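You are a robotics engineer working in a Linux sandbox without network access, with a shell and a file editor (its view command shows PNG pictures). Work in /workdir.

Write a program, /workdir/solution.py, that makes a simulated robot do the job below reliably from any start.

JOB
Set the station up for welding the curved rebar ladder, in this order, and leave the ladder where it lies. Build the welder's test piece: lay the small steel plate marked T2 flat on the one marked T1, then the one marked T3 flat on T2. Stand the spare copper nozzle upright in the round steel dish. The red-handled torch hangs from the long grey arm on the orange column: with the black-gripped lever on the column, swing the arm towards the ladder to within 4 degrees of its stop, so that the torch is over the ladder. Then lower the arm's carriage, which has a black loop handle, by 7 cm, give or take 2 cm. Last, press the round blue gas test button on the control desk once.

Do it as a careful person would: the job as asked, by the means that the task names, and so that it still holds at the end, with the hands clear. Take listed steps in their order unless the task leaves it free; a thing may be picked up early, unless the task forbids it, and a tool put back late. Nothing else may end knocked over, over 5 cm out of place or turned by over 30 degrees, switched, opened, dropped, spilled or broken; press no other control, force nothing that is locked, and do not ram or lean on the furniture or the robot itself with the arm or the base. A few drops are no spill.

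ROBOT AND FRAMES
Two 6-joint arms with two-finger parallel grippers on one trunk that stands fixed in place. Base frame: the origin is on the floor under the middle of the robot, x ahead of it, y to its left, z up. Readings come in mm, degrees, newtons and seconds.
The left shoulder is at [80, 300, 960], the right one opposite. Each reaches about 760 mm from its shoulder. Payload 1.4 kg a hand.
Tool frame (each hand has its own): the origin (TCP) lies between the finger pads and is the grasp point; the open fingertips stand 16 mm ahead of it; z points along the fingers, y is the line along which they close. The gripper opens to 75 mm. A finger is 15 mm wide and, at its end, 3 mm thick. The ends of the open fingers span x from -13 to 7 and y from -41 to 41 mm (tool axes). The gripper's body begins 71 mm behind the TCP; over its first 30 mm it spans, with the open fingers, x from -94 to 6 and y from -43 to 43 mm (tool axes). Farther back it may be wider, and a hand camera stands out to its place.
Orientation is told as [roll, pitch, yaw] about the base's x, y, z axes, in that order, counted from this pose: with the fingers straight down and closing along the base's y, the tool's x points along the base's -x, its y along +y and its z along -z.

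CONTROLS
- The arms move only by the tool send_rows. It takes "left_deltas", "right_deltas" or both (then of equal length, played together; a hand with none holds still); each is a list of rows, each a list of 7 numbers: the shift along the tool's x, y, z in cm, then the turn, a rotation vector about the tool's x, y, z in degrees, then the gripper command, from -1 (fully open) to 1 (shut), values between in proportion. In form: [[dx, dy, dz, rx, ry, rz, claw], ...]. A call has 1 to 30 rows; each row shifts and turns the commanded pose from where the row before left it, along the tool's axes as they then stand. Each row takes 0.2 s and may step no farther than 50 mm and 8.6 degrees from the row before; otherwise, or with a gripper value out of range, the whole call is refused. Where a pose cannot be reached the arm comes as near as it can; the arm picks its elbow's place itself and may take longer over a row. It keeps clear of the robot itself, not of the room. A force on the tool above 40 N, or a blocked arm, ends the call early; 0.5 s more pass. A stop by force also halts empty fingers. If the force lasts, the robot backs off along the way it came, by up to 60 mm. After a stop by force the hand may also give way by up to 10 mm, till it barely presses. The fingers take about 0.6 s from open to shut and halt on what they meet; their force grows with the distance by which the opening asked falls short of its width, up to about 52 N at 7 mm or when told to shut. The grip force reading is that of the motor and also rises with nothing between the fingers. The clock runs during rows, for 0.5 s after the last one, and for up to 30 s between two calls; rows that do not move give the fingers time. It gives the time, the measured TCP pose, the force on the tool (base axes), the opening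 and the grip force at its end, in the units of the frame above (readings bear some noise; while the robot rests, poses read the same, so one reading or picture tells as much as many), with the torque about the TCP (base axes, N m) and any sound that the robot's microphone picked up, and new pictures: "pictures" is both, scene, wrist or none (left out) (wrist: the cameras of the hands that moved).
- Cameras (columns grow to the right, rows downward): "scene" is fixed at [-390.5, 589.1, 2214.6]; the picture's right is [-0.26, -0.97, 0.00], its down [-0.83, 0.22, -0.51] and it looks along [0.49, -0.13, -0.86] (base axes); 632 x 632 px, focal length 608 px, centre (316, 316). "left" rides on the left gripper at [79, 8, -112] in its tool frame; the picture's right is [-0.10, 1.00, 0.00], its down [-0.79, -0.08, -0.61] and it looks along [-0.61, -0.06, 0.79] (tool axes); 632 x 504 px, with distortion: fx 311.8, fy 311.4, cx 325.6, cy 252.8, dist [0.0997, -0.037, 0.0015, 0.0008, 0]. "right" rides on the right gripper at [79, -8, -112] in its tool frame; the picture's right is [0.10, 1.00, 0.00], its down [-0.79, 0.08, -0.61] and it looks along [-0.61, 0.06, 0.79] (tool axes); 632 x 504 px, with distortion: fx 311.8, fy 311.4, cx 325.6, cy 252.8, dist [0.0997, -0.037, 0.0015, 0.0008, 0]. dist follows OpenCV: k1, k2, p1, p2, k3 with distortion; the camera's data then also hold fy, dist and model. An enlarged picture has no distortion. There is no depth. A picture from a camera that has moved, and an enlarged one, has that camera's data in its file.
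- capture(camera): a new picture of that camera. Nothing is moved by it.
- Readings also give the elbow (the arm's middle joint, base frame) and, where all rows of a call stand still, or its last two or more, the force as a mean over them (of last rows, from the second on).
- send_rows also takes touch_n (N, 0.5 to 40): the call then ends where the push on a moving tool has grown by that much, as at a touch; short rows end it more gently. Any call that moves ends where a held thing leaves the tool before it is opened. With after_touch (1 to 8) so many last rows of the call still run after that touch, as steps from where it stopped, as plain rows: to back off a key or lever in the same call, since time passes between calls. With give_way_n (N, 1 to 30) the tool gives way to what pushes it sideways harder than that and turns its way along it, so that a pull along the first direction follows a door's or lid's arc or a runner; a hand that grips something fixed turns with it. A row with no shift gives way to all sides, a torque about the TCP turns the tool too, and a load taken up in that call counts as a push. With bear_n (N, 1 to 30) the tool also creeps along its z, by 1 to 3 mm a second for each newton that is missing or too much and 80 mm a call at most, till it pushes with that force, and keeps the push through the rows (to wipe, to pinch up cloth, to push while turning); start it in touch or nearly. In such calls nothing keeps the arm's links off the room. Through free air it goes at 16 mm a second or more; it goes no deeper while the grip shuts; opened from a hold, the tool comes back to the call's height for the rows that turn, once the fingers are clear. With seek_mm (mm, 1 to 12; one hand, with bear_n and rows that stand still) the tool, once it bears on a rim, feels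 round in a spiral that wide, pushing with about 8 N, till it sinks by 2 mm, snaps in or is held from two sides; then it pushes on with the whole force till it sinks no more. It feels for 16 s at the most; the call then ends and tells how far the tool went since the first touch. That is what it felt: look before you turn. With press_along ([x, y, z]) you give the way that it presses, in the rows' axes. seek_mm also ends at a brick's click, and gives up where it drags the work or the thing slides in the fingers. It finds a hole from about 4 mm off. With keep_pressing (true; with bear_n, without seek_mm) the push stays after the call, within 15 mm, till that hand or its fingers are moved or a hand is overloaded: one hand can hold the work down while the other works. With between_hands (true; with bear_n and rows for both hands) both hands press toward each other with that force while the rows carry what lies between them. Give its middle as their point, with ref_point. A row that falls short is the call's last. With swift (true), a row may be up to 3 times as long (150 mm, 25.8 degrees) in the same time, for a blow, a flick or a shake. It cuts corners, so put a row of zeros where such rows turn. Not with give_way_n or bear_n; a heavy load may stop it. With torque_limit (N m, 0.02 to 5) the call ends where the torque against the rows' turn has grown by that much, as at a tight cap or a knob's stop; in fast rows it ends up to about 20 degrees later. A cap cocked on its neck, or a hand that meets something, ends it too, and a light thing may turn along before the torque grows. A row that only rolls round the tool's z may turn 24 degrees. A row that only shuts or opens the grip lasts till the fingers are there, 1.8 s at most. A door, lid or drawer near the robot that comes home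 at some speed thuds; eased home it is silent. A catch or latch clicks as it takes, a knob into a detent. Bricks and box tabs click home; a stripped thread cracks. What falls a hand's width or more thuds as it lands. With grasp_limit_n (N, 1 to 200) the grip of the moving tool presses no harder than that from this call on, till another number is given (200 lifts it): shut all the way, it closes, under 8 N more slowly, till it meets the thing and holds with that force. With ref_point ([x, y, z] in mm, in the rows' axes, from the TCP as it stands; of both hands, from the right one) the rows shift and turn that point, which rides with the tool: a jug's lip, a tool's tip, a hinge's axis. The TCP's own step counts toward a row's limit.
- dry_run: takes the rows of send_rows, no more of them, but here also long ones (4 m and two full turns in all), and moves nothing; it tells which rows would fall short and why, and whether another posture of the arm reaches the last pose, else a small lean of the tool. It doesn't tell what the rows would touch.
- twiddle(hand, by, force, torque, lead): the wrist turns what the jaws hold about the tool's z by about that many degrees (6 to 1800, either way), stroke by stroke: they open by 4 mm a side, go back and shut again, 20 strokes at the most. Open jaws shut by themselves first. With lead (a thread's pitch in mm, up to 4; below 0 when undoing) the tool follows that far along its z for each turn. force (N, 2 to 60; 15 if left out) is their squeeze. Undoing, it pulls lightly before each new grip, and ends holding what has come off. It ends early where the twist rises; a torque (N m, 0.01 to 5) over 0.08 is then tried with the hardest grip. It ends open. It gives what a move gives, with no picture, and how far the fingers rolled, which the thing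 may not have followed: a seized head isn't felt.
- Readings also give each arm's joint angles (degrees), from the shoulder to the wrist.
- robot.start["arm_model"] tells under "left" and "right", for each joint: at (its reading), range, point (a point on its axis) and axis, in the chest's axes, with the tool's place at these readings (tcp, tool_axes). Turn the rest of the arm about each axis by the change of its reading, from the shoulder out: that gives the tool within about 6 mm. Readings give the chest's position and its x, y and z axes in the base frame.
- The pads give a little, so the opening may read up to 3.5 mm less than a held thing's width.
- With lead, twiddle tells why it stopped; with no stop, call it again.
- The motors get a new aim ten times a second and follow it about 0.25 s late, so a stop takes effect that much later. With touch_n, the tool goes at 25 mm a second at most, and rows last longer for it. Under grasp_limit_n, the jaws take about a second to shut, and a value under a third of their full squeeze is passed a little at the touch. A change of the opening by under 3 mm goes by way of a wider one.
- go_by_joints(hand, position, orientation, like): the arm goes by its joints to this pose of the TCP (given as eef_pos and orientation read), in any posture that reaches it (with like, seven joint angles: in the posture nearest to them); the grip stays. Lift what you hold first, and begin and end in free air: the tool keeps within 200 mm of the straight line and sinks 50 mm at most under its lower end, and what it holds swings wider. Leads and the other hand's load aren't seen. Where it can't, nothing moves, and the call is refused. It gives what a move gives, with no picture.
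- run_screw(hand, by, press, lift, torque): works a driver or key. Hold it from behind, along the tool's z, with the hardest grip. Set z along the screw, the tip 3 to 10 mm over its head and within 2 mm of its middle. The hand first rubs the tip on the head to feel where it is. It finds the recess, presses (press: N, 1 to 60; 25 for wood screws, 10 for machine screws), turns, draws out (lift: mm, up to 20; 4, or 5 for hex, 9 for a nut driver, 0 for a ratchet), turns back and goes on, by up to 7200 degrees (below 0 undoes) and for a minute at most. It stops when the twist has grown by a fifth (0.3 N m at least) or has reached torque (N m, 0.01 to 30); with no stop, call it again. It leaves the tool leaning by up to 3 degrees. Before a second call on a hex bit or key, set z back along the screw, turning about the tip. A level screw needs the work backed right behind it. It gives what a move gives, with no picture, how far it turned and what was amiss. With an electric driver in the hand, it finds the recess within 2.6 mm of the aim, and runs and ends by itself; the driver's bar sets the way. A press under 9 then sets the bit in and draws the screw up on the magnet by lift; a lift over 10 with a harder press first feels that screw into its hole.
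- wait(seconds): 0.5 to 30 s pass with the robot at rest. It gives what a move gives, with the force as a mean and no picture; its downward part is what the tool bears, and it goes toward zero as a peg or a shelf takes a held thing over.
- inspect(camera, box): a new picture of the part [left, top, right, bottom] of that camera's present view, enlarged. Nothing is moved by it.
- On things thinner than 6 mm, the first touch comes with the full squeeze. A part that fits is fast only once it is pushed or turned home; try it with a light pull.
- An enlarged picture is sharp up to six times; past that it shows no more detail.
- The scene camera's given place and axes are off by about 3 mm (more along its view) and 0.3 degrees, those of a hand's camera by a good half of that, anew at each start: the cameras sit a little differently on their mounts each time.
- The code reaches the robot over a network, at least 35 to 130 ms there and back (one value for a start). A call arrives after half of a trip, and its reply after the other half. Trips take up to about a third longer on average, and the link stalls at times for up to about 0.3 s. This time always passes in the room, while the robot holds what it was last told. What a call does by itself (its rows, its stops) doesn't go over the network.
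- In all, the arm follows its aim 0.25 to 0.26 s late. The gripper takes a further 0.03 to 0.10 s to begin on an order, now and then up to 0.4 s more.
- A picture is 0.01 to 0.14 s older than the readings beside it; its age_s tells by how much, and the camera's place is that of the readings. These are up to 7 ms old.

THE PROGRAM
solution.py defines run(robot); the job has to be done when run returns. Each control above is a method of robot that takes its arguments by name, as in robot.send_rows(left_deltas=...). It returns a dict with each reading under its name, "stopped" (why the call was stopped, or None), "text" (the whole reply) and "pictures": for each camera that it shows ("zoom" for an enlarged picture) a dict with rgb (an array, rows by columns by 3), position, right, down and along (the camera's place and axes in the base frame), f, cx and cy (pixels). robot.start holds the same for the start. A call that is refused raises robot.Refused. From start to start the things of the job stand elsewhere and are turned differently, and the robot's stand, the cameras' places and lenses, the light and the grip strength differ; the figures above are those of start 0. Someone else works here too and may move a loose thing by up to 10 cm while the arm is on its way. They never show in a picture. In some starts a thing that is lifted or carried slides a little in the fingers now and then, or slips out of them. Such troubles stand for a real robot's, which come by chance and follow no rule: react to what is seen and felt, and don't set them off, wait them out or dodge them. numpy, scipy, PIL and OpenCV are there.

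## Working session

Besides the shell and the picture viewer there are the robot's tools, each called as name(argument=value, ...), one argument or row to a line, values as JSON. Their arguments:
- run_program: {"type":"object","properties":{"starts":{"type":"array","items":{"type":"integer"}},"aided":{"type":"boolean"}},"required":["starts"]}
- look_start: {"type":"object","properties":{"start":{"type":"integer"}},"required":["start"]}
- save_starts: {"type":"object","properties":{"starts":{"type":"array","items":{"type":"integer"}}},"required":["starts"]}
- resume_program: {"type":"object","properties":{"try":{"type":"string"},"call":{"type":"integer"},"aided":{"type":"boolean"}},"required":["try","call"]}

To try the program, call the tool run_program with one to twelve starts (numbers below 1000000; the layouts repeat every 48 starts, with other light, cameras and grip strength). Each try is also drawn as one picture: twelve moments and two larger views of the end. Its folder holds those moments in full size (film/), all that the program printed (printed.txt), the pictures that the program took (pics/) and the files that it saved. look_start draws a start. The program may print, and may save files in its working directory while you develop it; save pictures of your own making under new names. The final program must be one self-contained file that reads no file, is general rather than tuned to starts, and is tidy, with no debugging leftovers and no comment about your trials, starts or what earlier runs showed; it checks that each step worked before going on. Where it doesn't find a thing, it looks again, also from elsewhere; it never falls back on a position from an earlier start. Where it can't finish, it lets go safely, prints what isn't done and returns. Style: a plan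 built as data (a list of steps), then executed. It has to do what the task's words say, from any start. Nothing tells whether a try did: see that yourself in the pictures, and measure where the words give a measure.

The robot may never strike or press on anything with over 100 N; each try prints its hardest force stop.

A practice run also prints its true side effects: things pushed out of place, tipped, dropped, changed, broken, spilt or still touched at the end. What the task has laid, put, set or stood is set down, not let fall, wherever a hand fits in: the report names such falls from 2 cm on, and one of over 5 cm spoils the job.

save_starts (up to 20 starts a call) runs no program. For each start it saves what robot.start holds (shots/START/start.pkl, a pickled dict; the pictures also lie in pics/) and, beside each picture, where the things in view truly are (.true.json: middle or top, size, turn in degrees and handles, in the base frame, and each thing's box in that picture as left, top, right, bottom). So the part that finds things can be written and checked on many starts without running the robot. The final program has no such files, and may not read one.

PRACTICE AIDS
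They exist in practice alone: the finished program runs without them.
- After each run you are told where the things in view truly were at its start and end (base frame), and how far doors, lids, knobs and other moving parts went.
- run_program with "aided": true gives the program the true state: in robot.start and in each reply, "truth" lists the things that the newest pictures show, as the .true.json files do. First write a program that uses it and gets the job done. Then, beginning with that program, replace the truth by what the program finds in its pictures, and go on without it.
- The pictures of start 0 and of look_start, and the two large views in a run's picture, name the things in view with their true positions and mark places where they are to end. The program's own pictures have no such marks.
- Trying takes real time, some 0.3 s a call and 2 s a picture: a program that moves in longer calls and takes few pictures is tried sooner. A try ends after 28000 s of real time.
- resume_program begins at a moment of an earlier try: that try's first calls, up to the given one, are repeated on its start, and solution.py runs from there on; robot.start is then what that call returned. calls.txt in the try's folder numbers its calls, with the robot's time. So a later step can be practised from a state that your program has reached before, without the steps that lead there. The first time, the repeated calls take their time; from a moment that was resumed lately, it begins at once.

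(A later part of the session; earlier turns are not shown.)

run_program(
  starts=[18,27,28],
  aided=true,
)

```text
start 18: the program ran to its end; ended at 490 s after 251 calls; force stops 0; side effects: none; picture: runs/027_start18/film.png
truly, at the start (base frame, mm): steel test coupon middle [700.0, 105.0, 905.0], turned 128.0 degrees; steel test coupon middle [593.0, -45.0, 905.0], turned -82.0 degrees; steel test coupon middle [654.0, -290.0, 905.0], turned 106.0 degrees; copper gas nozzle middle [649.0, -524.0, 936.0], turned 122.0 degrees; steel parts dish middle [690.0, -416.0, 921.0], turned 180.0 degrees; torch swing lever middle [473.0, 852.0, 1192.0], turned to 25.0 degrees (shut 0.0, open 32.0); torch lift carriage middle [479.0, 809.0, 1257.0], slid to 90.0 (shut -8.0, open 100.0); gas test button middle [218.0, 625.0, 930.0], slid to -0.0 (shut 0.0, open 5.0); curved rebar ladder middle [1495.0, -395.0, 913.0], turned 180.0 degrees; weld button middle [310.0, 625.0, 930.0], slid to -0.0 (shut 0.0, open 5.0); ribbed cross bar middle [795.0, -240.0, 904.0], turned -88.0 degrees; wire brush middle [805.0, 360.0, 920.0], turned -87.0 degrees; bend button middle [126.0, 625.0, 930.0], slid to -0.0 (shut 0.0, open 5.0); pusher valve knob middle [310.0, 715.0, 938.0], turned to 0.0 degrees (shut 0.0, open 76.0); ribbed cross bar middle [825.0, -228.0, 904.0], turned -89.0 degrees
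truly, at the end (base frame, mm): steel test coupon middle [596.0, -48.0, 915.0], turned 118.0 degrees; steel test coupon middle [593.0, -45.0, 905.0], turned -82.0 degrees; steel test coupon middle [597.0, -44.0, 925.0], turned 119.0 degrees; copper gas nozzle middle [698.0, -415.0, 951.0], turned 133.0 degrees; steel parts dish middle [690.0, -416.0, 921.0], turned 180.0 degrees; torch swing lever middle [470.0, 853.0, 1192.0], turned to 0.0 degrees (shut 0.0, open 32.0); torch lift carriage middle [457.0, 811.0, 1188.0], slid to 21.0 (shut -8.0, open 100.0); gas test button middle [218.0, 625.0, 930.0], slid to -0.0 (shut 0.0, open 5.0); curved rebar ladder middle [1495.0, -395.0, 913.0], turned 180.0 degrees; weld button middle [310.0, 625.0, 930.0], slid to -0.0 (shut 0.0, open 5.0); pusher valve knob middle [310.0, 715.0, 938.0], turned to 0.0 degrees (shut 0.0, open 76.0); bend button middle [126.0, 625.0, 930.0], slid to -0.0 (shut 0.0, open 5.0); clamp valve knob middle [218.0, 715.0, 938.0], turned to 0.0 degrees (shut 0.0, open 76.0); current dial middle [126.0, 715.0, 941.0], turned to 0.0 degrees (shut 0.0, open 240.0); return button middle [34.0, 625.0, 930.0], slid to -0.0 (shut 0.0, open 5.0); welder switch middle [34.0, 715.0, 938.0], turned to 0.0 degrees (shut 0.0, open 76.0)
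truly, parts that move: torch swing lever turns from 0 (shut) to 32 (open) degrees: 25 at the start, -0 to 25 on the way, 0 at the end; torch lift carriage slides from -8 (shut) to 100 (open) mm: 90 at the start, 21 to 90 on the way, 21 at the end; gas test button slides from 0 (shut) to 5 (open) mm: -0 at the start, -0 to 5 on the way, -0 at the end; weld button slides from 0 (shut) to 5 (open) mm: -0 at the start, -0 to -0 on the way, -0 at the end; bend button slides from 0 (shut) to 5 (open) mm: -0 at the start, -0 to -0 on the way, -0 at the end; pusher valve knob turns from 0 (shut) to 76 (open) degrees: 0 at the start, 0 to 0 on the way, 0 at the end; return button slides from 0 (shut) to 5 (open) mm: -0 at the start, -0 to -0 on the way, -0 at the end; clamp valve knob turns from 0 (shut) to 76 (open) degrees: 0 at the start, 0 to 0 on the way, 0 at the end

start 27: the program ran to its end; ended at 604 s after 290 calls; force stops 0; side effects: dish was pushed out of place; picture: runs/027_start27/film.png
truly, at the start (base frame, mm): steel test coupon middle [730.0, 233.0, 905.0], turned 62.0 degrees; steel test coupon middle [674.0, 76.0, 905.0], turned -148.0 degrees; steel test coupon middle [731.0, -37.0, 905.0], turned 69.0 degrees; copper gas nozzle middle [642.0, -474.0, 936.0], turned 167.0 degrees; steel parts dish middle [625.0, -234.0, 921.0], turned 62.0 degrees; torch swing lever middle [473.0, 852.0, 1192.0], turned to 25.0 degrees (shut 0.0, open 32.0); torch lift carriage middle [479.0, 809.0, 1257.0], slid to 90.0 (shut -8.0, open 100.0); gas test button middle [218.0, 625.0, 930.0], slid to -0.0 (shut 0.0, open 5.0); curved rebar ladder middle [1495.0, -395.0, 913.0], turned 180.0 degrees; weld button middle [310.0, 625.0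, 930.0], slid to -0.0 (shut 0.0, open 5.0); wire brush middle [805.0, 360.0, 920.0], turned -87.0 degrees; bend button middle [126.0, 625.0, 930.0], slid to -0.0 (shut 0.0, open 5.0); pusher valve knob middle [310.0, 715.0, 938.0], turned to 0.0 degrees (shut 0.0, open 76.0)
truly, at the end (base frame, mm): steel test coupon middle [676.0, 75.0, 915.0], turned 43.0 degrees; steel test coupon middle [674.0, 76.0, 905.0], turned -148.0 degrees; steel test coupon middle [678.0, 75.0, 925.0], turned 162.0 degrees; copper gas nozzle middle [635.0, -149.0, 951.0], turned -136.0 degrees; steel parts dish middle [625.0, -151.0, 921.0], turned 54.0 degrees; torch swing lever middle [470.0, 853.0, 1192.0], turned to 0.0 degrees (shut 0.0, open 32.0); torch lift carriage middle [457.0, 811.0, 1189.0], slid to 21.7 (shut -8.0, open 100.0); gas test button middle [218.0, 625.0, 930.0], slid to -0.0 (shut 0.0, open 5.0); curved rebar ladder middle [1495.0, -395.0, 913.0], turned 180.0 degrees; weld button middle [310.0, 625.0, 930.0], slid to -0.0 (shut 0.0, open 5.0); pusher valve knob middle [310.0, 715.0, 938.0], turned to 0.0 degrees (shut 0.0, open 76.0); bend button middle [126.0, 625.0, 930.0], slid to -0.0 (shut 0.0, open 5.0); clamp valve knob middle [218.0, 715.0, 938.0], turned to 0.0 degrees (shut 0.0, open 76.0); current dial middle [126.0, 715.0, 941.0], turned to 0.0 degrees (shut 0.0, open 240.0); return button middle [34.0, 625.0, 930.0], slid to -0.0 (shut 0.0, open 5.0); welder switch middle [34.0, 715.0, 938.0], turned to 0.0 degrees (shut 0.0, open 76.0)
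truly, parts that move: torch swing lever turns from 0 (shut) to 32 (open) degrees: 25 at the start, -0 to 25 on the way, 0 at the end; torch lift carriage slides from -8 (shut) to 100 (open) mm: 90 at the start, 21.7 to 90 on the way, 21.7 at the end; gas test button slides from 0 (shut) to 5 (open) mm: -0 at the start, -0 to 5 on the way, -0 at the end; weld button slides from 0 (shut) to 5 (open) mm: -0 at the start, -0 to -0 on the way, -0 at the end; bend button slides from 0 (shut) to 5 (open) mm: -0 at the start, -0 to -0 on the way, -0 at the end; pusher valve knob turns from 0 (shut) to 76 (open) degrees: 0 at the start, 0 to 0 on the way, 0 at the end; return button slides from 0 (shut) to 5 (open) mm: -0 at the start, -0 to -0 on the way, -0 at the end; current dial turns from 0 (shut) to 240 (open) degrees: 0 at the start, 0 to 0 on the way, 0 at the end
stand the nozzle in the dish: the right arm fell short of its aim

start 28: the program ran to its end; ended at 477 s after 242 calls; force stops 0; side effects: none; picture: runs/027_start28/film.png
truly, at the start (base frame, mm): steel test coupon middle [524.0, -48.0, 905.0], turned 161.0 degrees; steel test coupon middle [673.0, -101.0, 905.0], turned -95.0 degrees; steel test coupon middle [646.0, -197.0, 905.0], turned 130.0 degrees; copper gas nozzle middle [702.0, -527.0, 936.0], turned 1.0 degrees; steel parts dish middle [492.0, -328.0, 921.0], turned -21.0 degrees; torch swing lever middle [273.0, 852.0, 1192.0], turned to 25.0 degrees (shut 0.0, open 32.0); torch lift carriage middle [279.0, 809.0, 1257.0], slid to 90.0 (shut -8.0, open 100.0); gas test button middle [18.0, 625.0, 930.0], slid to -0.0 (shut 0.0, open 5.0); curved rebar ladder middle [1295.0, -395.0, 913.0], turned 180.0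 degrees; wire brush middle [605.0, 360.0, 920.0], turned -87.0 degrees; spanner middle [665.0, 290.0, 904.0], turned -96.0 degrees; weld button middle [110.0, 625.0, 930.0], slid to -0.0 (shut 0.0, open 5.0)
truly, at the end (base frame, mm): steel test coupon middle [678.0, -102.0, 915.0], turned 86.0 degrees; steel test coupon middle [673.0, -101.0, 905.0], turned -95.0 degrees; steel test coupon middle [680.0, -104.0, 925.0], turned -136.0 degrees; copper gas nozzle middle [499.0, -327.0, 951.0], turned 22.0 degrees; steel parts dish middle [492.0, -328.0, 921.0], turned -21.0 degrees; torch swing lever middle [270.0, 853.0, 1192.0], turned to 0.0 degrees (shut 0.0, open 32.0); torch lift carriage middle [257.0, 811.0, 1188.0], slid to 20.4 (shut -8.0, open 100.0); gas test button middle [18.0, 625.0, 930.0], slid to -0.0 (shut 0.0, open 5.0); curved rebar ladder middle [1295.0, -395.0, 913.0], turned 180.0 degrees; weld button middle [110.0, 625.0, 930.0], slid to -0.0 (shut 0.0, open 5.0); pusher valve knob middle [110.0, 715.0, 938.0], turned to 0.0 degrees (shut 0.0, open 76.0); bend button middle [-74.0, 625.0, 930.0], slid to -0.0 (shut 0.0, open 5.0); clamp valve knob middle [18.0, 715.0, 938.0], turned to 0.0 degrees (shut 0.0, open 76.0); torch arm middle [336.0, 752.0, 1272.0], slid to 100.0 (shut 0.0, open 220.0); current dial middle [-74.0, 715.0, 941.0], turned to 0.0 degrees (shut 0.0, open 240.0); return button middle [-166.0, 625.0, 930.0], slid to -0.0 (shut 0.0, open 5.0)
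truly, parts that move: torch swing lever turns from 0 (shut) to 32 (open) degrees: 25 at the start, -0 to 25 on the way, 0 at the end; torch lift carriage slides from -8 (shut) to 100 (open) mm: 90 at the start, 20.4 to 90 on the way, 20.4 at the end; gas test button slides from 0 (shut) to 5 (open) mm: -0 at the start, -0 to 5 on the way, -0 at the end; weld button slides from 0 (shut) to 5 (open) mm: -0 at the start, -0 to -0 on the way, -0 at the end; pusher valve knob turns from 0 (shut) to 76 (open) degrees: 0 at the start, 0 to 0 on the way, 0 at the end; bend button slides from 0 (shut) to 5 (open) mm: -0 at the start, -0 to -0 on the way, -0 at the end; clamp valve knob turns from 0 (shut) to 76 (open) degrees: 0 at the start, 0 to 0 on the way, 0 at the end; current dial turns from 0 (shut) to 240 (open) degrees: 0 at the start, 0 to 0 on the way, 0 at the end
lay plate T3 on T2: the right hand cannot reach along its way
```

```bash
cd /workdir && cat src/a_base.py src/b_station.py src/c_arm.py
```

```text
"""Set the rebar welding station up: test piece, nozzle, torch arm and gas test.

Lengths are in mm, angles in degrees, and poses are 4x4 matrices in the base frame.
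"""
import contextlib
import copy
import itertools
from collections import namedtuple

import cv2
import numpy as np
from scipy import ndimage
from scipy.optimize import least_squares, lsq_linear, minimize
from scipy.spatial.transform import Rotation


class Trouble(Exception):
    """A step cannot go on the way it was begun."""


# ---------------------------------------------------------------- geometry

def shift(x=0.0, y=0.0, z=0.0):
    """Translation; array arguments give a stack of poses."""
    xyz = np.stack(np.broadcast_arrays(x, y, z), -1)
    pose = np.tile(np.eye(4), xyz.shape[:-1] + (1, 1))
    pose[..., :3, 3] = xyz
    return pose


def turn(axis, angle):
    """Rotation about 'x', 'y' or 'z'; an array of angles gives a stack of poses."""
    i, j = {'x': (1, 2), 'y': (2, 0), 'z': (0, 1)}[axis]
    angle = np.radians(angle)
    pose = np.tile(np.eye(4), np.shape(angle) + (1, 1))
    pose[..., i, i] = pose[..., j, j] = np.cos(angle)
    pose[..., j, i], pose[..., i, j] = np.sin(angle), -np.sin(angle)
    return pose


def flat(x, y, z, yaw=0.0):
    return shift(x, y, z) @ turn('z', yaw)


def from_vector(vector):
    """Pose from a shift and a rotation vector."""
    pose = shift(*vector[:3])
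    pose[:3, :3] = Rotation.from_rotvec(vector[3:], degrees=True).as_matrix()
    return pose


def to_vector(pose):
    return np.r_[pose[:3, 3], Rotation.from_matrix(pose[:3, :3]).as_rotvec(degrees=True)]


def inverse(pose):
    return np.linalg.inv(pose)


def apply(pose, points):
    """Points (n, 3) carried by a pose or by each of a stack of poses."""
    return np.asarray(points, float) @ np.swapaxes(pose[..., :3, :3], -1, -2) + pose[..., None, :3, 3]


def place_of(pose):
    return pose[..., :3, 3]


def yaw_of(pose):
    return np.degrees(np.arctan2(pose[..., 1, 0], pose[..., 0, 0]))


def is_level(pose):
    return pose[2, 2] > np.cos(np.radians(4))


def wrap(angle, period=360.0):
    return (angle + period / 2) % period - period / 2


def length(vector):
    return np.linalg.norm(vector, axis=-1)


def apart(a, b):
    """Distance between two poses as seen from above."""
    return length(a[..., :2, 3] - b[..., :2, 3])


def line(start, end, count):
    return np.linspace(np.array(start, float), np.array(end, float), count)


def grid(*axes):
    """Every combination of the axes' values, one array for each axis."""
    return [values.ravel() for values in np.meshgrid(*axes, indexing='ij')]


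# ---------------------------------------------------------------- pictures

class View:
    """A picture with its camera; `valid` masks the pixels that show the room."""

    def __init__(self, picture, pose=None):
        self.rgb = picture['rgb']
        self.focal = np.array([picture['f'], picture.get('fy', picture['f'])])
        self.centre = np.array([picture['cx'], picture['cy']])
        self.dist = picture.get('dist', np.zeros(5))
        self.valid = np.ones(self.rgb.shape[:2], np.uint8)
        self.pose = self.stated_pose(picture) if pose is None else pose
        self.grey = np.log(blur(self.rgb.mean(2) + 12, 0.8))
        self.located = False

    @staticmethod
    def stated_pose(picture):
        pose = shift(*picture['position'])
        axes = np.column_stack([picture['right'], picture['down'], picture['along']])
        pose[:3, :3] = Rotation.from_matrix(axes).as_matrix()
        return pose

    @property
    def eye(self):
        return place_of(self.pose)

    def project(self, points, pose=None):
        """Pixel (column, row) of each point; what is far out of view lands outside the picture."""
        pose = self.pose if pose is None else pose
        local = (np.asarray(points, float) - place_of(pose)) @ pose[:3, :3]
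        depth = np.maximum(local[..., 2], 1e-3)
        x, y = np.clip(local[..., 0] / depth, -1.3, 1.3), np.clip(local[..., 1] / depth, -1.3, 1.3)
        k1, k2, p1, p2, k3 = self.dist
        r = x * x + y * y
        gain = 1 + r * (k1 + r * (k2 + r * k3))
        bent = np.stack([x * gain + 2 * p1 * x * y + p2 * (r + 2 * x * x),
                         y * gain + 2 * p2 * x * y + p1 * (r + 2 * y * y)], -1)
        return np.where(local[..., 2:] > 1, bent * self.focal + self.centre - 0.5, -1e3)

    def sample(self, image, points):
        """The image's values at the points (zero outside it)."""
        pixels = self.project(points).astype(np.float32)
        rows = pixels.reshape(-1, pixels.shape[-2], 2)
        values = np.concatenate([cv2.remap(image, rows[i:i + 30000], None, cv2.INTER_LINEAR)
                                 for i in range(0, len(rows), 30000)])
        return values.reshape(pixels.shape[:-1] + image.shape[2:])

    def sees(self, points):
        return self.sample(self.valid.astype(np.float32), points) > 0.99

    def without(self, shapes, margin):
        """The view with these convex shapes, and `margin` pixels around them, masked out."""
        mask, view = np.ones_like(self.valid), copy.copy(self)
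        for points in shapes:
            cv2.fillConvexPoly(mask, cv2.convexHull(self.project(points).astype(np.int32)), 0)
        view.valid = self.valid & cv2.erode(mask, np.ones((2 * margin + 1,) * 2))
        return view

    def grain(self, point):
        """How many mm a pixel spans at the point."""
        return length(point - self.eye) / self.focal[0]


def blur(image, sigma):
    return cv2.GaussianBlur(image.astype(np.float32), (0, 0), sigma)


def ramp(value, low, high):
    return np.clip((value - low) / (high - low), 0, 1)


def balanced(view):
    """The picture scaled so that its light grey surfaces come out as (1, 1, 1)."""
    rgb = view.rgb.astype(np.float32) + 1
    pixels = rgb[view.valid > 0]
    greys = pixels[pixels.min(1) > 0.7 * pixels.max(1)]
    greys = greys if len(greys) > 100 else pixels
    return rgb / np.median(greys[greys.sum(1) >= np.median(greys.sum(1))], 0)


def colour_maps(view):
    """How well each pixel matches each of the colours found on the station, from 0 to 1."""
    rgb = balanced(view)
    hue, saturation, value = cv2.split(cv2.cvtColor(rgb, cv2.COLOR_RGB2HSV))
    vivid = ramp(saturation, 0.25, 0.45) * ramp(value, 0.15, 0.3)
    slopes = [cv2.Sobel(blur(np.log(rgb), 0.7), -1, dx, 1 - dx) / 8 for dx in (0, 1)]

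    def near(centre, width):
        return vivid * ramp(-abs(wrap(hue - centre)), -width - 6, -width)

    maps = dict(orange=near(15, 9) * ramp(saturation, 0.5, 0.65), green=near(130, 28), blue=near(220, 14),
                red=near(356, 8), yellow=near(50, 10), copper=near(22, 3) * ramp(-saturation, -0.85, -0.75),
                black=ramp(-value, -0.45, -0.3),
                pale=ramp(value, 0.7, 0.9) * (1 - vivid),
                edge=ramp(np.sqrt(sum(s * s for s in slopes).sum(2)), 0.015, 0.08))
    return {name: (image * view.valid).astype(np.float32) for name, image in maps.items()}


# ---------------------------------------------------------------- the station
# Its frame: origin on the floor under the column, x across the table away from its front edge.

TABLE_Z, DESK_Z, BUTTON_Z = 900.0, 920.0, 935.0
TABLE_FRONT, TABLE_CORNER, TABLE_BACK, TABLE_RIGHT, TABLE_LEFT = 28.0, 312.0, 620.0, -1440.0, -289.0
DESK_X, DESK_Y = (-674.0, -110.0), (-284.0, -105.0)
GAS_BUTTON = (-254, -234, BUTTON_Z)

# What the station looks like: colour, weight and the points that show it.
LANDMARKS = [
    ('green', 6, [(-162, -234, 932)]),
    ('blue', 5, [(-254, -234, 932), (-254, -144, 938)]),
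    ('red', 3, [(-530, -144, 938), (-620, -228, 962)]),
    ('yellow', 1, [(-620 + 22 * c, -228 + 22 * s, DESK_Z) for c, s in ((1, 0), (0, 1), (-1, 0), (0, -1))]),
    ('black', 2, [(-162, -144, 932), (-346, -144, 932), (-438, -144, 932), (-438, -234, 930)]),
    ('pale', 0.4, [(x, y, DESK_Z) for x in (-208, -300, -392, -484, -570) for y in (-200, -250)]),
    ('orange', 0.5, np.r_[line((0, 0, 650), (0, 0, 950), 5), line((-320, -82, 1020), (-650, -82, 1020), 5),
                          line((330, -90, 1030), (520, -140, 1030), 5)]),
    ('black', 0.5, line((590, -1260, TABLE_Z), (610, -1390, TABLE_Z), 4)),
    ('edge', 0.3, np.r_[line((TABLE_FRONT, -330, TABLE_Z), (TABLE_FRONT, -1400, TABLE_Z), 24),
                        line((70, TABLE_LEFT, TABLE_Z), (330, TABLE_LEFT, TABLE_Z), 6),
                        line((70, TABLE_RIGHT, TABLE_Z), (290, TABLE_RIGHT, TABLE_Z), 6),
                        line((-140, -284, DESK_Z), (-650, -284, DESK_Z), 10),
                        line((-114, -90, DESK_Z), (-114, -270, DESK_Z), 5)]),
]


def find_station(views):
    """The station's pose that best explains the views, or None if none stands out."""
    cell, span = 10, 240
    maps = [colour_maps(view) for view in views]
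    x, y = np.meshgrid(*[np.arange(-span, span) * cell] * 2, indexing='ij')
    marks, layers = [], {}
    for colour, weight, points in LANDMARKS:
        for point in points:
            key = colour, round(point[2] / 10) * 10
            if key not in layers:
                plane = np.dstack([x, y, np.full(x.shape, key[1])])
                layers[key] = np.max([view.sample(cv2.dilate(blur(m[colour], 0.8), np.ones((3, 3))), plane)
                                      for view, m in zip(views, maps)], 0)
            marks.append((weight, point, layers[key]))
    reach, found = 130, []
    for yaw in np.arange(-180, 180, 1.5):
        total = np.zeros((2 * reach, 2 * reach), np.float32)
        for weight, point, layer in marks:
            i, j = np.round(apply(turn('z', yaw), [point])[0, :2] / cell).astype(int) + span - reach
            part = layer[max(i, 0):i + 2 * reach, max(j, 0):j + 2 * reach]
            total[max(-i, 0):, max(-j, 0):][:part.shape[0], :part.shape[1]] += weight * part
        i, j = np.unravel_index(total.argmax(), total.shape)
        found.append((total[i, j], (i - reach) * cell, (j - reach) * cell, yaw))
    score, *best = max(found)
    rival = max(f[0] for f in found if abs(wrap(f[3] - best[2])) > 20)
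    if score < rival + 4:
        return None

    for sigma in (2.5, 1.2):
        soft = [{colour: blur(image, sigma) for colour, image in m.items()} for m in maps]

        def misfit(p):
            pose = flat(p[0], p[1], 0, p[2])
            return -sum(weight * view.sample(m[colour], apply(pose, points)).sum()
                        for view, m in zip(views, soft) for colour, weight, points in LANDMARKS)

        simplex = np.r_[[best], best + np.diag([6, 6, 0.6])]
        best = minimize(misfit, best, method='Nelder-Mead', options=dict(initial_simplex=simplex, xatol=0.02)).x
    return flat(best[0], best[1], 0, best[2])


# ---------------------------------------------------------------- the arms

UPPER_ARM, FOREARM, STRAIGHT_ELBOW, WRIST, HAND, CRANK = 264.0, 252.24, 13.76, 73.9, 166.6, 44.0
JOINT_LOW = np.array([-148, -88, STRAIGHT_ELBOW + 4, -88, 2, -118.0])
JOINT_HIGH = np.array([173, 118, 175, 88, 178, 118.0])
FRICTION = np.array([0.12, 0.42, 0.32, 0.25, 0.25, 0.22])
FULL_OPENING = 75.0
FINGERTIP, SHUT_TIP = shift(7, 0, 16), shift(1, 0, 16)
FOLDED = np.array([(0, 85, 70, 90, 0), (-35, 105, 75, 90, 0), (-25, 60, 80, 90, 0)], float)

# What the readings leave out, as standard deviations: six joint offsets, three sags
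# and the arm's base pose. Play in the joints changes with every move.
DOUBT = np.r_[0.8, 1.5, 2, 3, 2.5, 2, 1.2, 1.2, 0.8, 15, 15, 10, 0.4, 0.4, 0.4]
PLAY = np.r_[0.07, 0.07, 0.1, 0.12, 0.12, 0.12, 0, 0, 0, 0.4, 0.4, 0.4, 0, 0, 0]


def finger_points(side, opening):
    """Points on the outline of one finger, in the tool frame."""
    levels = [(16, -5, 3), (7, -13, 4), (-4, -22, 6), (-18, -34, 10), (-34, -52, 17), (-50, -94, 25)]
    return np.array([(x, side * (opening / 2 + y), z) for z, back, thickness in levels
                     for x in (7, (7 + back) / 2, back) for y in (0, thickness)])


def finger_outline(opening):
    """The fingers' edges as the hand's camera sees them."""
    corners = np.array([(7, 11.4, -25), (7, 5.9, -10), (7, 4, 3), (7, 0.9, 16), (7, 0, 16), (-3, 0, 16), (-33, 0, -24)])
    paths = [((corners + (0, opening / 2, 0)) * (1, side, 1))[::side] for side in (-1, 1)]
    return [sample for path in paths for a, b in zip(path, path[1:]) for sample in stretch(a, b, True)]


def hand_spheres(opening):
    """Spheres (x, y, z, radius) that outline the hand, in the tool frame."""
    fingers = [(*point, 0) for side in (-1, 1) for point in finger_points(side, opening)]
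    rail = max(opening / 2 + 17, 36)
    rails = [(x, y, -64, 10) for x in (-2, -44, -86) for y in (-rail, 0, rail)]
    camera = [(x, y, z, 5) for x, z in ((84, -108), (94, -122), (66, -140)) for y in (-26, 26)] + [(72, 0, -122, 18)]
    return np.array(fingers + rails + [(-44, 0, -100, 38), (-44, 0, -135, 33), (40, 0, -116, 9)] + camera)


class Arm:
    """One arm: its kinematics, an estimate of where it truly is, and its moves."""

    def __init__(self, robot, side):
        self.robot, self.side, self.sign = robot, side, 1 if side == 'left' else -1
        chest = robot.start['chest position']
        self.base = shift(chest[0] + 60, chest[1] + 300 * self.sign, chest[2])
        self.error, self.doubt = np.zeros(len(DOUBT)), np.diag(DOUBT ** 2)
        self.calibrated = self.camera_aligned = False
        self.grip = -1.0
        self.note(robot.start)
        self.mount = inverse(self.read_pose) @ View.stated_pose(robot.start['pictures'][side])
        self.clicked = False
        self.restart()

    def note(self, reply):
        def reading(name):
            return np.array(reply[f'{self.side}_{name}'], float)

        self.reading = {name: reading(name).tolist() for name in ('eef_pos', 'orientation', 'joint angles')}
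        roll, pitch, yaw = reading('orientation')
        self.read_pose = flat(*reading('eef_pos'), yaw) @ turn('y', pitch) @ turn('x', roll) @ turn('y', 180)
        self.joints = np.delete(reading('joint angles'), 2)
        self.opening, self.force = float(reading('grip_width')), reading('contact_force')

    def links(self, q):
        """Frames of the shoulder, elbow, wrist, hand and TCP for joint angles (..., 6)."""
        shoulder = self.base @ turn('z', -self.sign * q[..., 0]) @ shift(20) @ turn('y', q[..., 1])
        elbow = shoulder @ shift(z=UPPER_ARM) @ turn('y', q[..., 2] - STRAIGHT_ELBOW)
        wrist = elbow @ shift(z=FOREARM) @ turn('y', q[..., 3] + STRAIGHT_ELBOW)
        hand = wrist @ shift(z=WRIST) @ turn('x', self.sign * (90 - q[..., 4]))
        return shoulder, elbow, wrist, hand, hand @ turn('z', -self.sign * q[..., 5]) @ shift(CRANK, 0, HAND)

    def solve(self, pose):
        """Joint angles of the ideal arm for TCP poses; NaN where they are too far away."""
        hand = inverse(self.base) @ pose @ shift(-CRANK, 0, -HAND)
        azimuth = np.degrees(np.arctan2(hand[..., 1, 3], hand[..., 0, 3]))
        hand = shift(-20) @ turn('z', -azimuth) @ hand
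        pitch = np.degrees(np.arctan2(hand[..., 0, 2], hand[..., 2, 2])) % 360
        sideways = np.degrees(np.arcsin(np.clip(-hand[..., 1, 2], -1, 1)))
        roll = yaw_of(turn('x', -sideways) @ turn('y', -pitch) @ hand)
        x = hand[..., 0, 3] - WRIST * np.sin(np.radians(pitch))
        z = hand[..., 2, 3] - WRIST * np.cos(np.radians(pitch))
        cosine = (x * x + z * z - UPPER_ARM ** 2 - FOREARM ** 2) / (2 * UPPER_ARM * FOREARM)
        bend = np.arccos(np.where(abs(cosine) <= 1, cosine, np.nan))
        lean = np.degrees(np.arctan2(x, z) - np.arctan2(FOREARM * np.sin(bend), UPPER_ARM + FOREARM * np.cos(bend)))
        elbow = np.degrees(bend) + STRAIGHT_ELBOW
        return np.stack([-self.sign * azimuth, lean, elbow, pitch - lean - elbow,
                         90 - self.sign * sideways, -self.sign * roll], -1)

    @staticmethod
    def offsets(q, error):
        """True minus read joint angles: constant offsets and the sag under the links' weight."""
        upper, fore, hand = np.moveaxis(np.sin(np.radians(np.cumsum(q[..., 1:4], -1))), -1, 0)
        none = np.zeros_like(upper)
        levers = np.stack([none, 0.55 * upper + 0.35 * fore + 0.1 * hand, 0.7 * fore + 0.3 * hand, hand, none, none], -1)
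        return error[:6] + levers * np.r_[0, error[6:9], 0, 0]

    def drift(self, error):
        """How the true base lies against the stated one."""
        return self.base @ from_vector(error[9:]) @ inverse(self.base)

    def true_links(self, q, error=None):
        error = self.error if error is None else error
        drift = self.drift(error)
        return [drift @ link for link in self.links(q + self.offsets(q, error))]

    def true_pose(self, error=None):
        return self.true_links(self.joints, error)[-1] @ inverse(self.links(self.joints)[-1]) @ self.read_pose

    def camera_pose(self, error=None):
        return self.true_pose(error) @ self.mount

    def joints_for(self, pose):
        """Readings at which the TCP truly has these poses."""
        true = self.solve(inverse(self.drift(self.error)) @ pose)
        return true - self.offsets(true - self.offsets(true, self.error), self.error)

    def slack(self, q):
        """Degrees left to the nearest joint limit or to the stretched elbow; negative out of reach."""
        true_bend = (q + self.offsets(q, self.error))[..., 2] - JOINT_LOW[2]
        return np.nan_to_num(np.minimum(np.minimum(q - JOINT_LOW, JOINT_HIGH - q).min(-1), true_bend), nan=-90)

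    def spheres(self, q, opening, load=np.zeros((0, 3))):
        """Centres (..., n, 3) and radii (n) of spheres that outline the arm, its hand and its load."""
        shoulder, elbow, wrist, hand, tool = self.true_links(q)
        parts = [(tool, np.r_[hand_spheres(opening), np.c_[load, np.zeros(len(load))]]),
                 (hand, np.array([(0, 0, 0, 36), (45, 0, 0, 38)])),
                 (wrist, np.array([(0, 0, 0, 46)])), (elbow, line((0, 0, 0, 50), (0, 0, 200, 40), 5)),
                 (shoulder, line((0, 0, 150, 42), (0, 0, 210, 42), 2))]
        return (np.concatenate([apply(frame, balls[:, :3]) for frame, balls in parts], -2),
                np.concatenate([balls[:, 3] for _, balls in parts]))

    def learn(self, misfit, doubt):
        """The error estimate and its covariance after one picture; misfit(camera pose) is in pixels."""
        weight = np.linalg.cholesky(np.linalg.inv(doubt)).T

        def residuals(error):
            off = misfit(self.camera_pose(error))
            return np.r_[off / (1 + off * off) ** 0.25, weight @ (error - self.error)]

        fit = least_squares(residuals, self.error, x_scale=DOUBT, max_nfev=25)
        return fit.x, np.linalg.inv(fit.jac.T @ fit.jac)

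    def correct(self, offset):
        """Take the hand to lie this much off where it was thought to be."""
        self.error[9:12] += offset
        self.doubt[9:12, 9:12] += np.outer(offset, offset)

    def view(self):
        """A new picture from the hand's camera, with the hand itself masked out."""
        view = View(self.robot.capture(camera=self.side)['pictures'][self.side], self.mount)
        if not self.camera_aligned and self.opening > 60:
            outline = finger_outline(self.opening)
            fit = fit_outline(view, lambda *_: outline, np.eye(4), motions(x=20, y=20, z=20), (5, 2, 1))
            if fit.support > 0.75:
                self.mount, self.camera_aligned = inverse(fit.pose) @ self.mount, True
        body = np.column_stack(grid(np.linspace(-94, 6, 5), np.linspace(-66, 66, 7), (-54, -75)))
        view.pose = self.mount
        view = view.without([finger_points(-1, self.opening), finger_points(1, self.opening), body], 6)
        view.pose, view.valid[:, :8] = self.camera_pose(), 0
        return view

    def send(self, aims, pace, rest=0):
        """Drive through joint aims at `pace` mm a row, leading each joint by its friction."""
        rows = []
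        for aim in aims:
            self.aim, self.lead = aim, np.clip(self.lead + 3 * (aim - self.aim), -FRICTION, FRICTION)
            led = np.clip(aim + self.trim + self.lead, JOINT_LOW + 0.3, JOINT_HIGH - 0.3)
            for count in range(1, 100):
                poses = np.r_[[self.command], self.links(line(self.led, led, count + 1)[1:])[-1]]
                steps = np.array([to_vector(step) for step in inverse(poses[:-1]) @ poses[1:]])
                if length(steps[:, :3]).max() <= pace and length(steps[:, 3:]).max() <= min(8, pace / 3 + 2):
                    break
            rows += np.c_[steps[:, :3] / 10, steps[:, 3:], np.full(count, self.grip)].tolist()
            self.led, self.command = led, poses[-1]
        rows += [[0, 0, 0, 0, 0, 0, self.grip]] * rest
        self.clicked = False
        for first in range(0, len(rows), 30):
            reply = self.robot.send_rows(**{f'{self.side}_deltas': rows[first:first + 30]})
            self.note(reply)
            self.clicked |= 'click' in reply['text']
            if reply['stopped'] or 'out of reach' in reply['text']:
                self.restart()
                raise Trouble(f'the {self.side} arm was stopped: {reply["stopped"] or "out of reach"}')

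    def restart(self):
        """Make the present reading the commanded pose."""
        self.aim, self.led, self.command = self.joints, self.joints, self.read_pose
        self.trim, self.lead = np.zeros(6), np.zeros(6)
        with contextlib.suppress(self.robot.Refused):
            self.note(self.robot.go_by_joints(hand=self.side, position=self.reading['eef_pos'],
                                              orientation=self.reading['orientation'], like=self.reading['joint angles']))

    def relax(self):
        """Stop pushing: aim at where the arm has got to."""
        self.send([self.joints], 12)

    def aimed_pose(self):
        return self.true_links(self.aim)[-1]

    def set_opening(self, opening):
        self.grip = float(np.clip(1 - 2 * opening / FULL_OPENING, -1, 1))
        self.send([], 0, rest=2)

    def glide(self, *poses, pace=12):
        """Move the TCP along straight lines through true poses."""
        way = [pose for ends in zip((self.aimed_pose(),) + poses, poses) for pose in between(*ends, pace)]
        aims = self.joints_for(np.array(way))
        if self.slack(aims).min() < -4:
            raise Trouble(f'the {self.side} hand cannot reach along its way')
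        self.send(aims, pace * 1.3 + 8)

    def settle(self, within):
        """Trim the aim, in free air, until the TCP truly rests where it is aimed."""
        weights = np.array([1, 1, 1, 3, 3, 3])
        for attempt in range(7):
            off = to_vector(inverse(self.true_pose()) @ self.aimed_pose())
            if length(off[:3]) < within and length(off[3:]) < within:
                break
            nudges = inverse(self.links(self.joints)[-1]) @ self.links(self.joints + np.eye(6))[-1]
            jacobian = np.array([to_vector(nudge) * weights for nudge in nudges]).T
            miss = lsq_linear(np.r_[jacobian, 1.5 * np.eye(6)], np.r_[off * weights, np.zeros(6)],
                              (JOINT_LOW - self.led, JOINT_HIGH - self.led)).x
            self.trim = np.clip(self.trim + 0.7 * miss, -6, 6)
            self.lead = np.clip(self.lead + 2 * 0.7 ** attempt * miss, -FRICTION, FRICTION)
            self.send([self.aim], 25)


def between(start, end, pace):
    """Poses along the straight way from start (left out) to end."""
    swing = to_vector(inverse(start) @ end)[3:]
    way = place_of(end) - place_of(start)
    count = int(max(length(way) / pace, length(swing) / (pace / 4 + 0.5))) + 1
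    return [shift(*way * part) @ start @ from_vector(np.r_[0, 0, 0, swing * part])
            for part in np.arange(1, count + 1) / count]


def tool_pose(yaw, lean, roll=0.0):
    """Fingers down, leaning `lean` towards `yaw`, with the fingertips' lower corner at the origin."""
    return turn('z', yaw) @ turn('y', 180 - lean) @ turn('z', roll) @ inverse(FINGERTIP)
```

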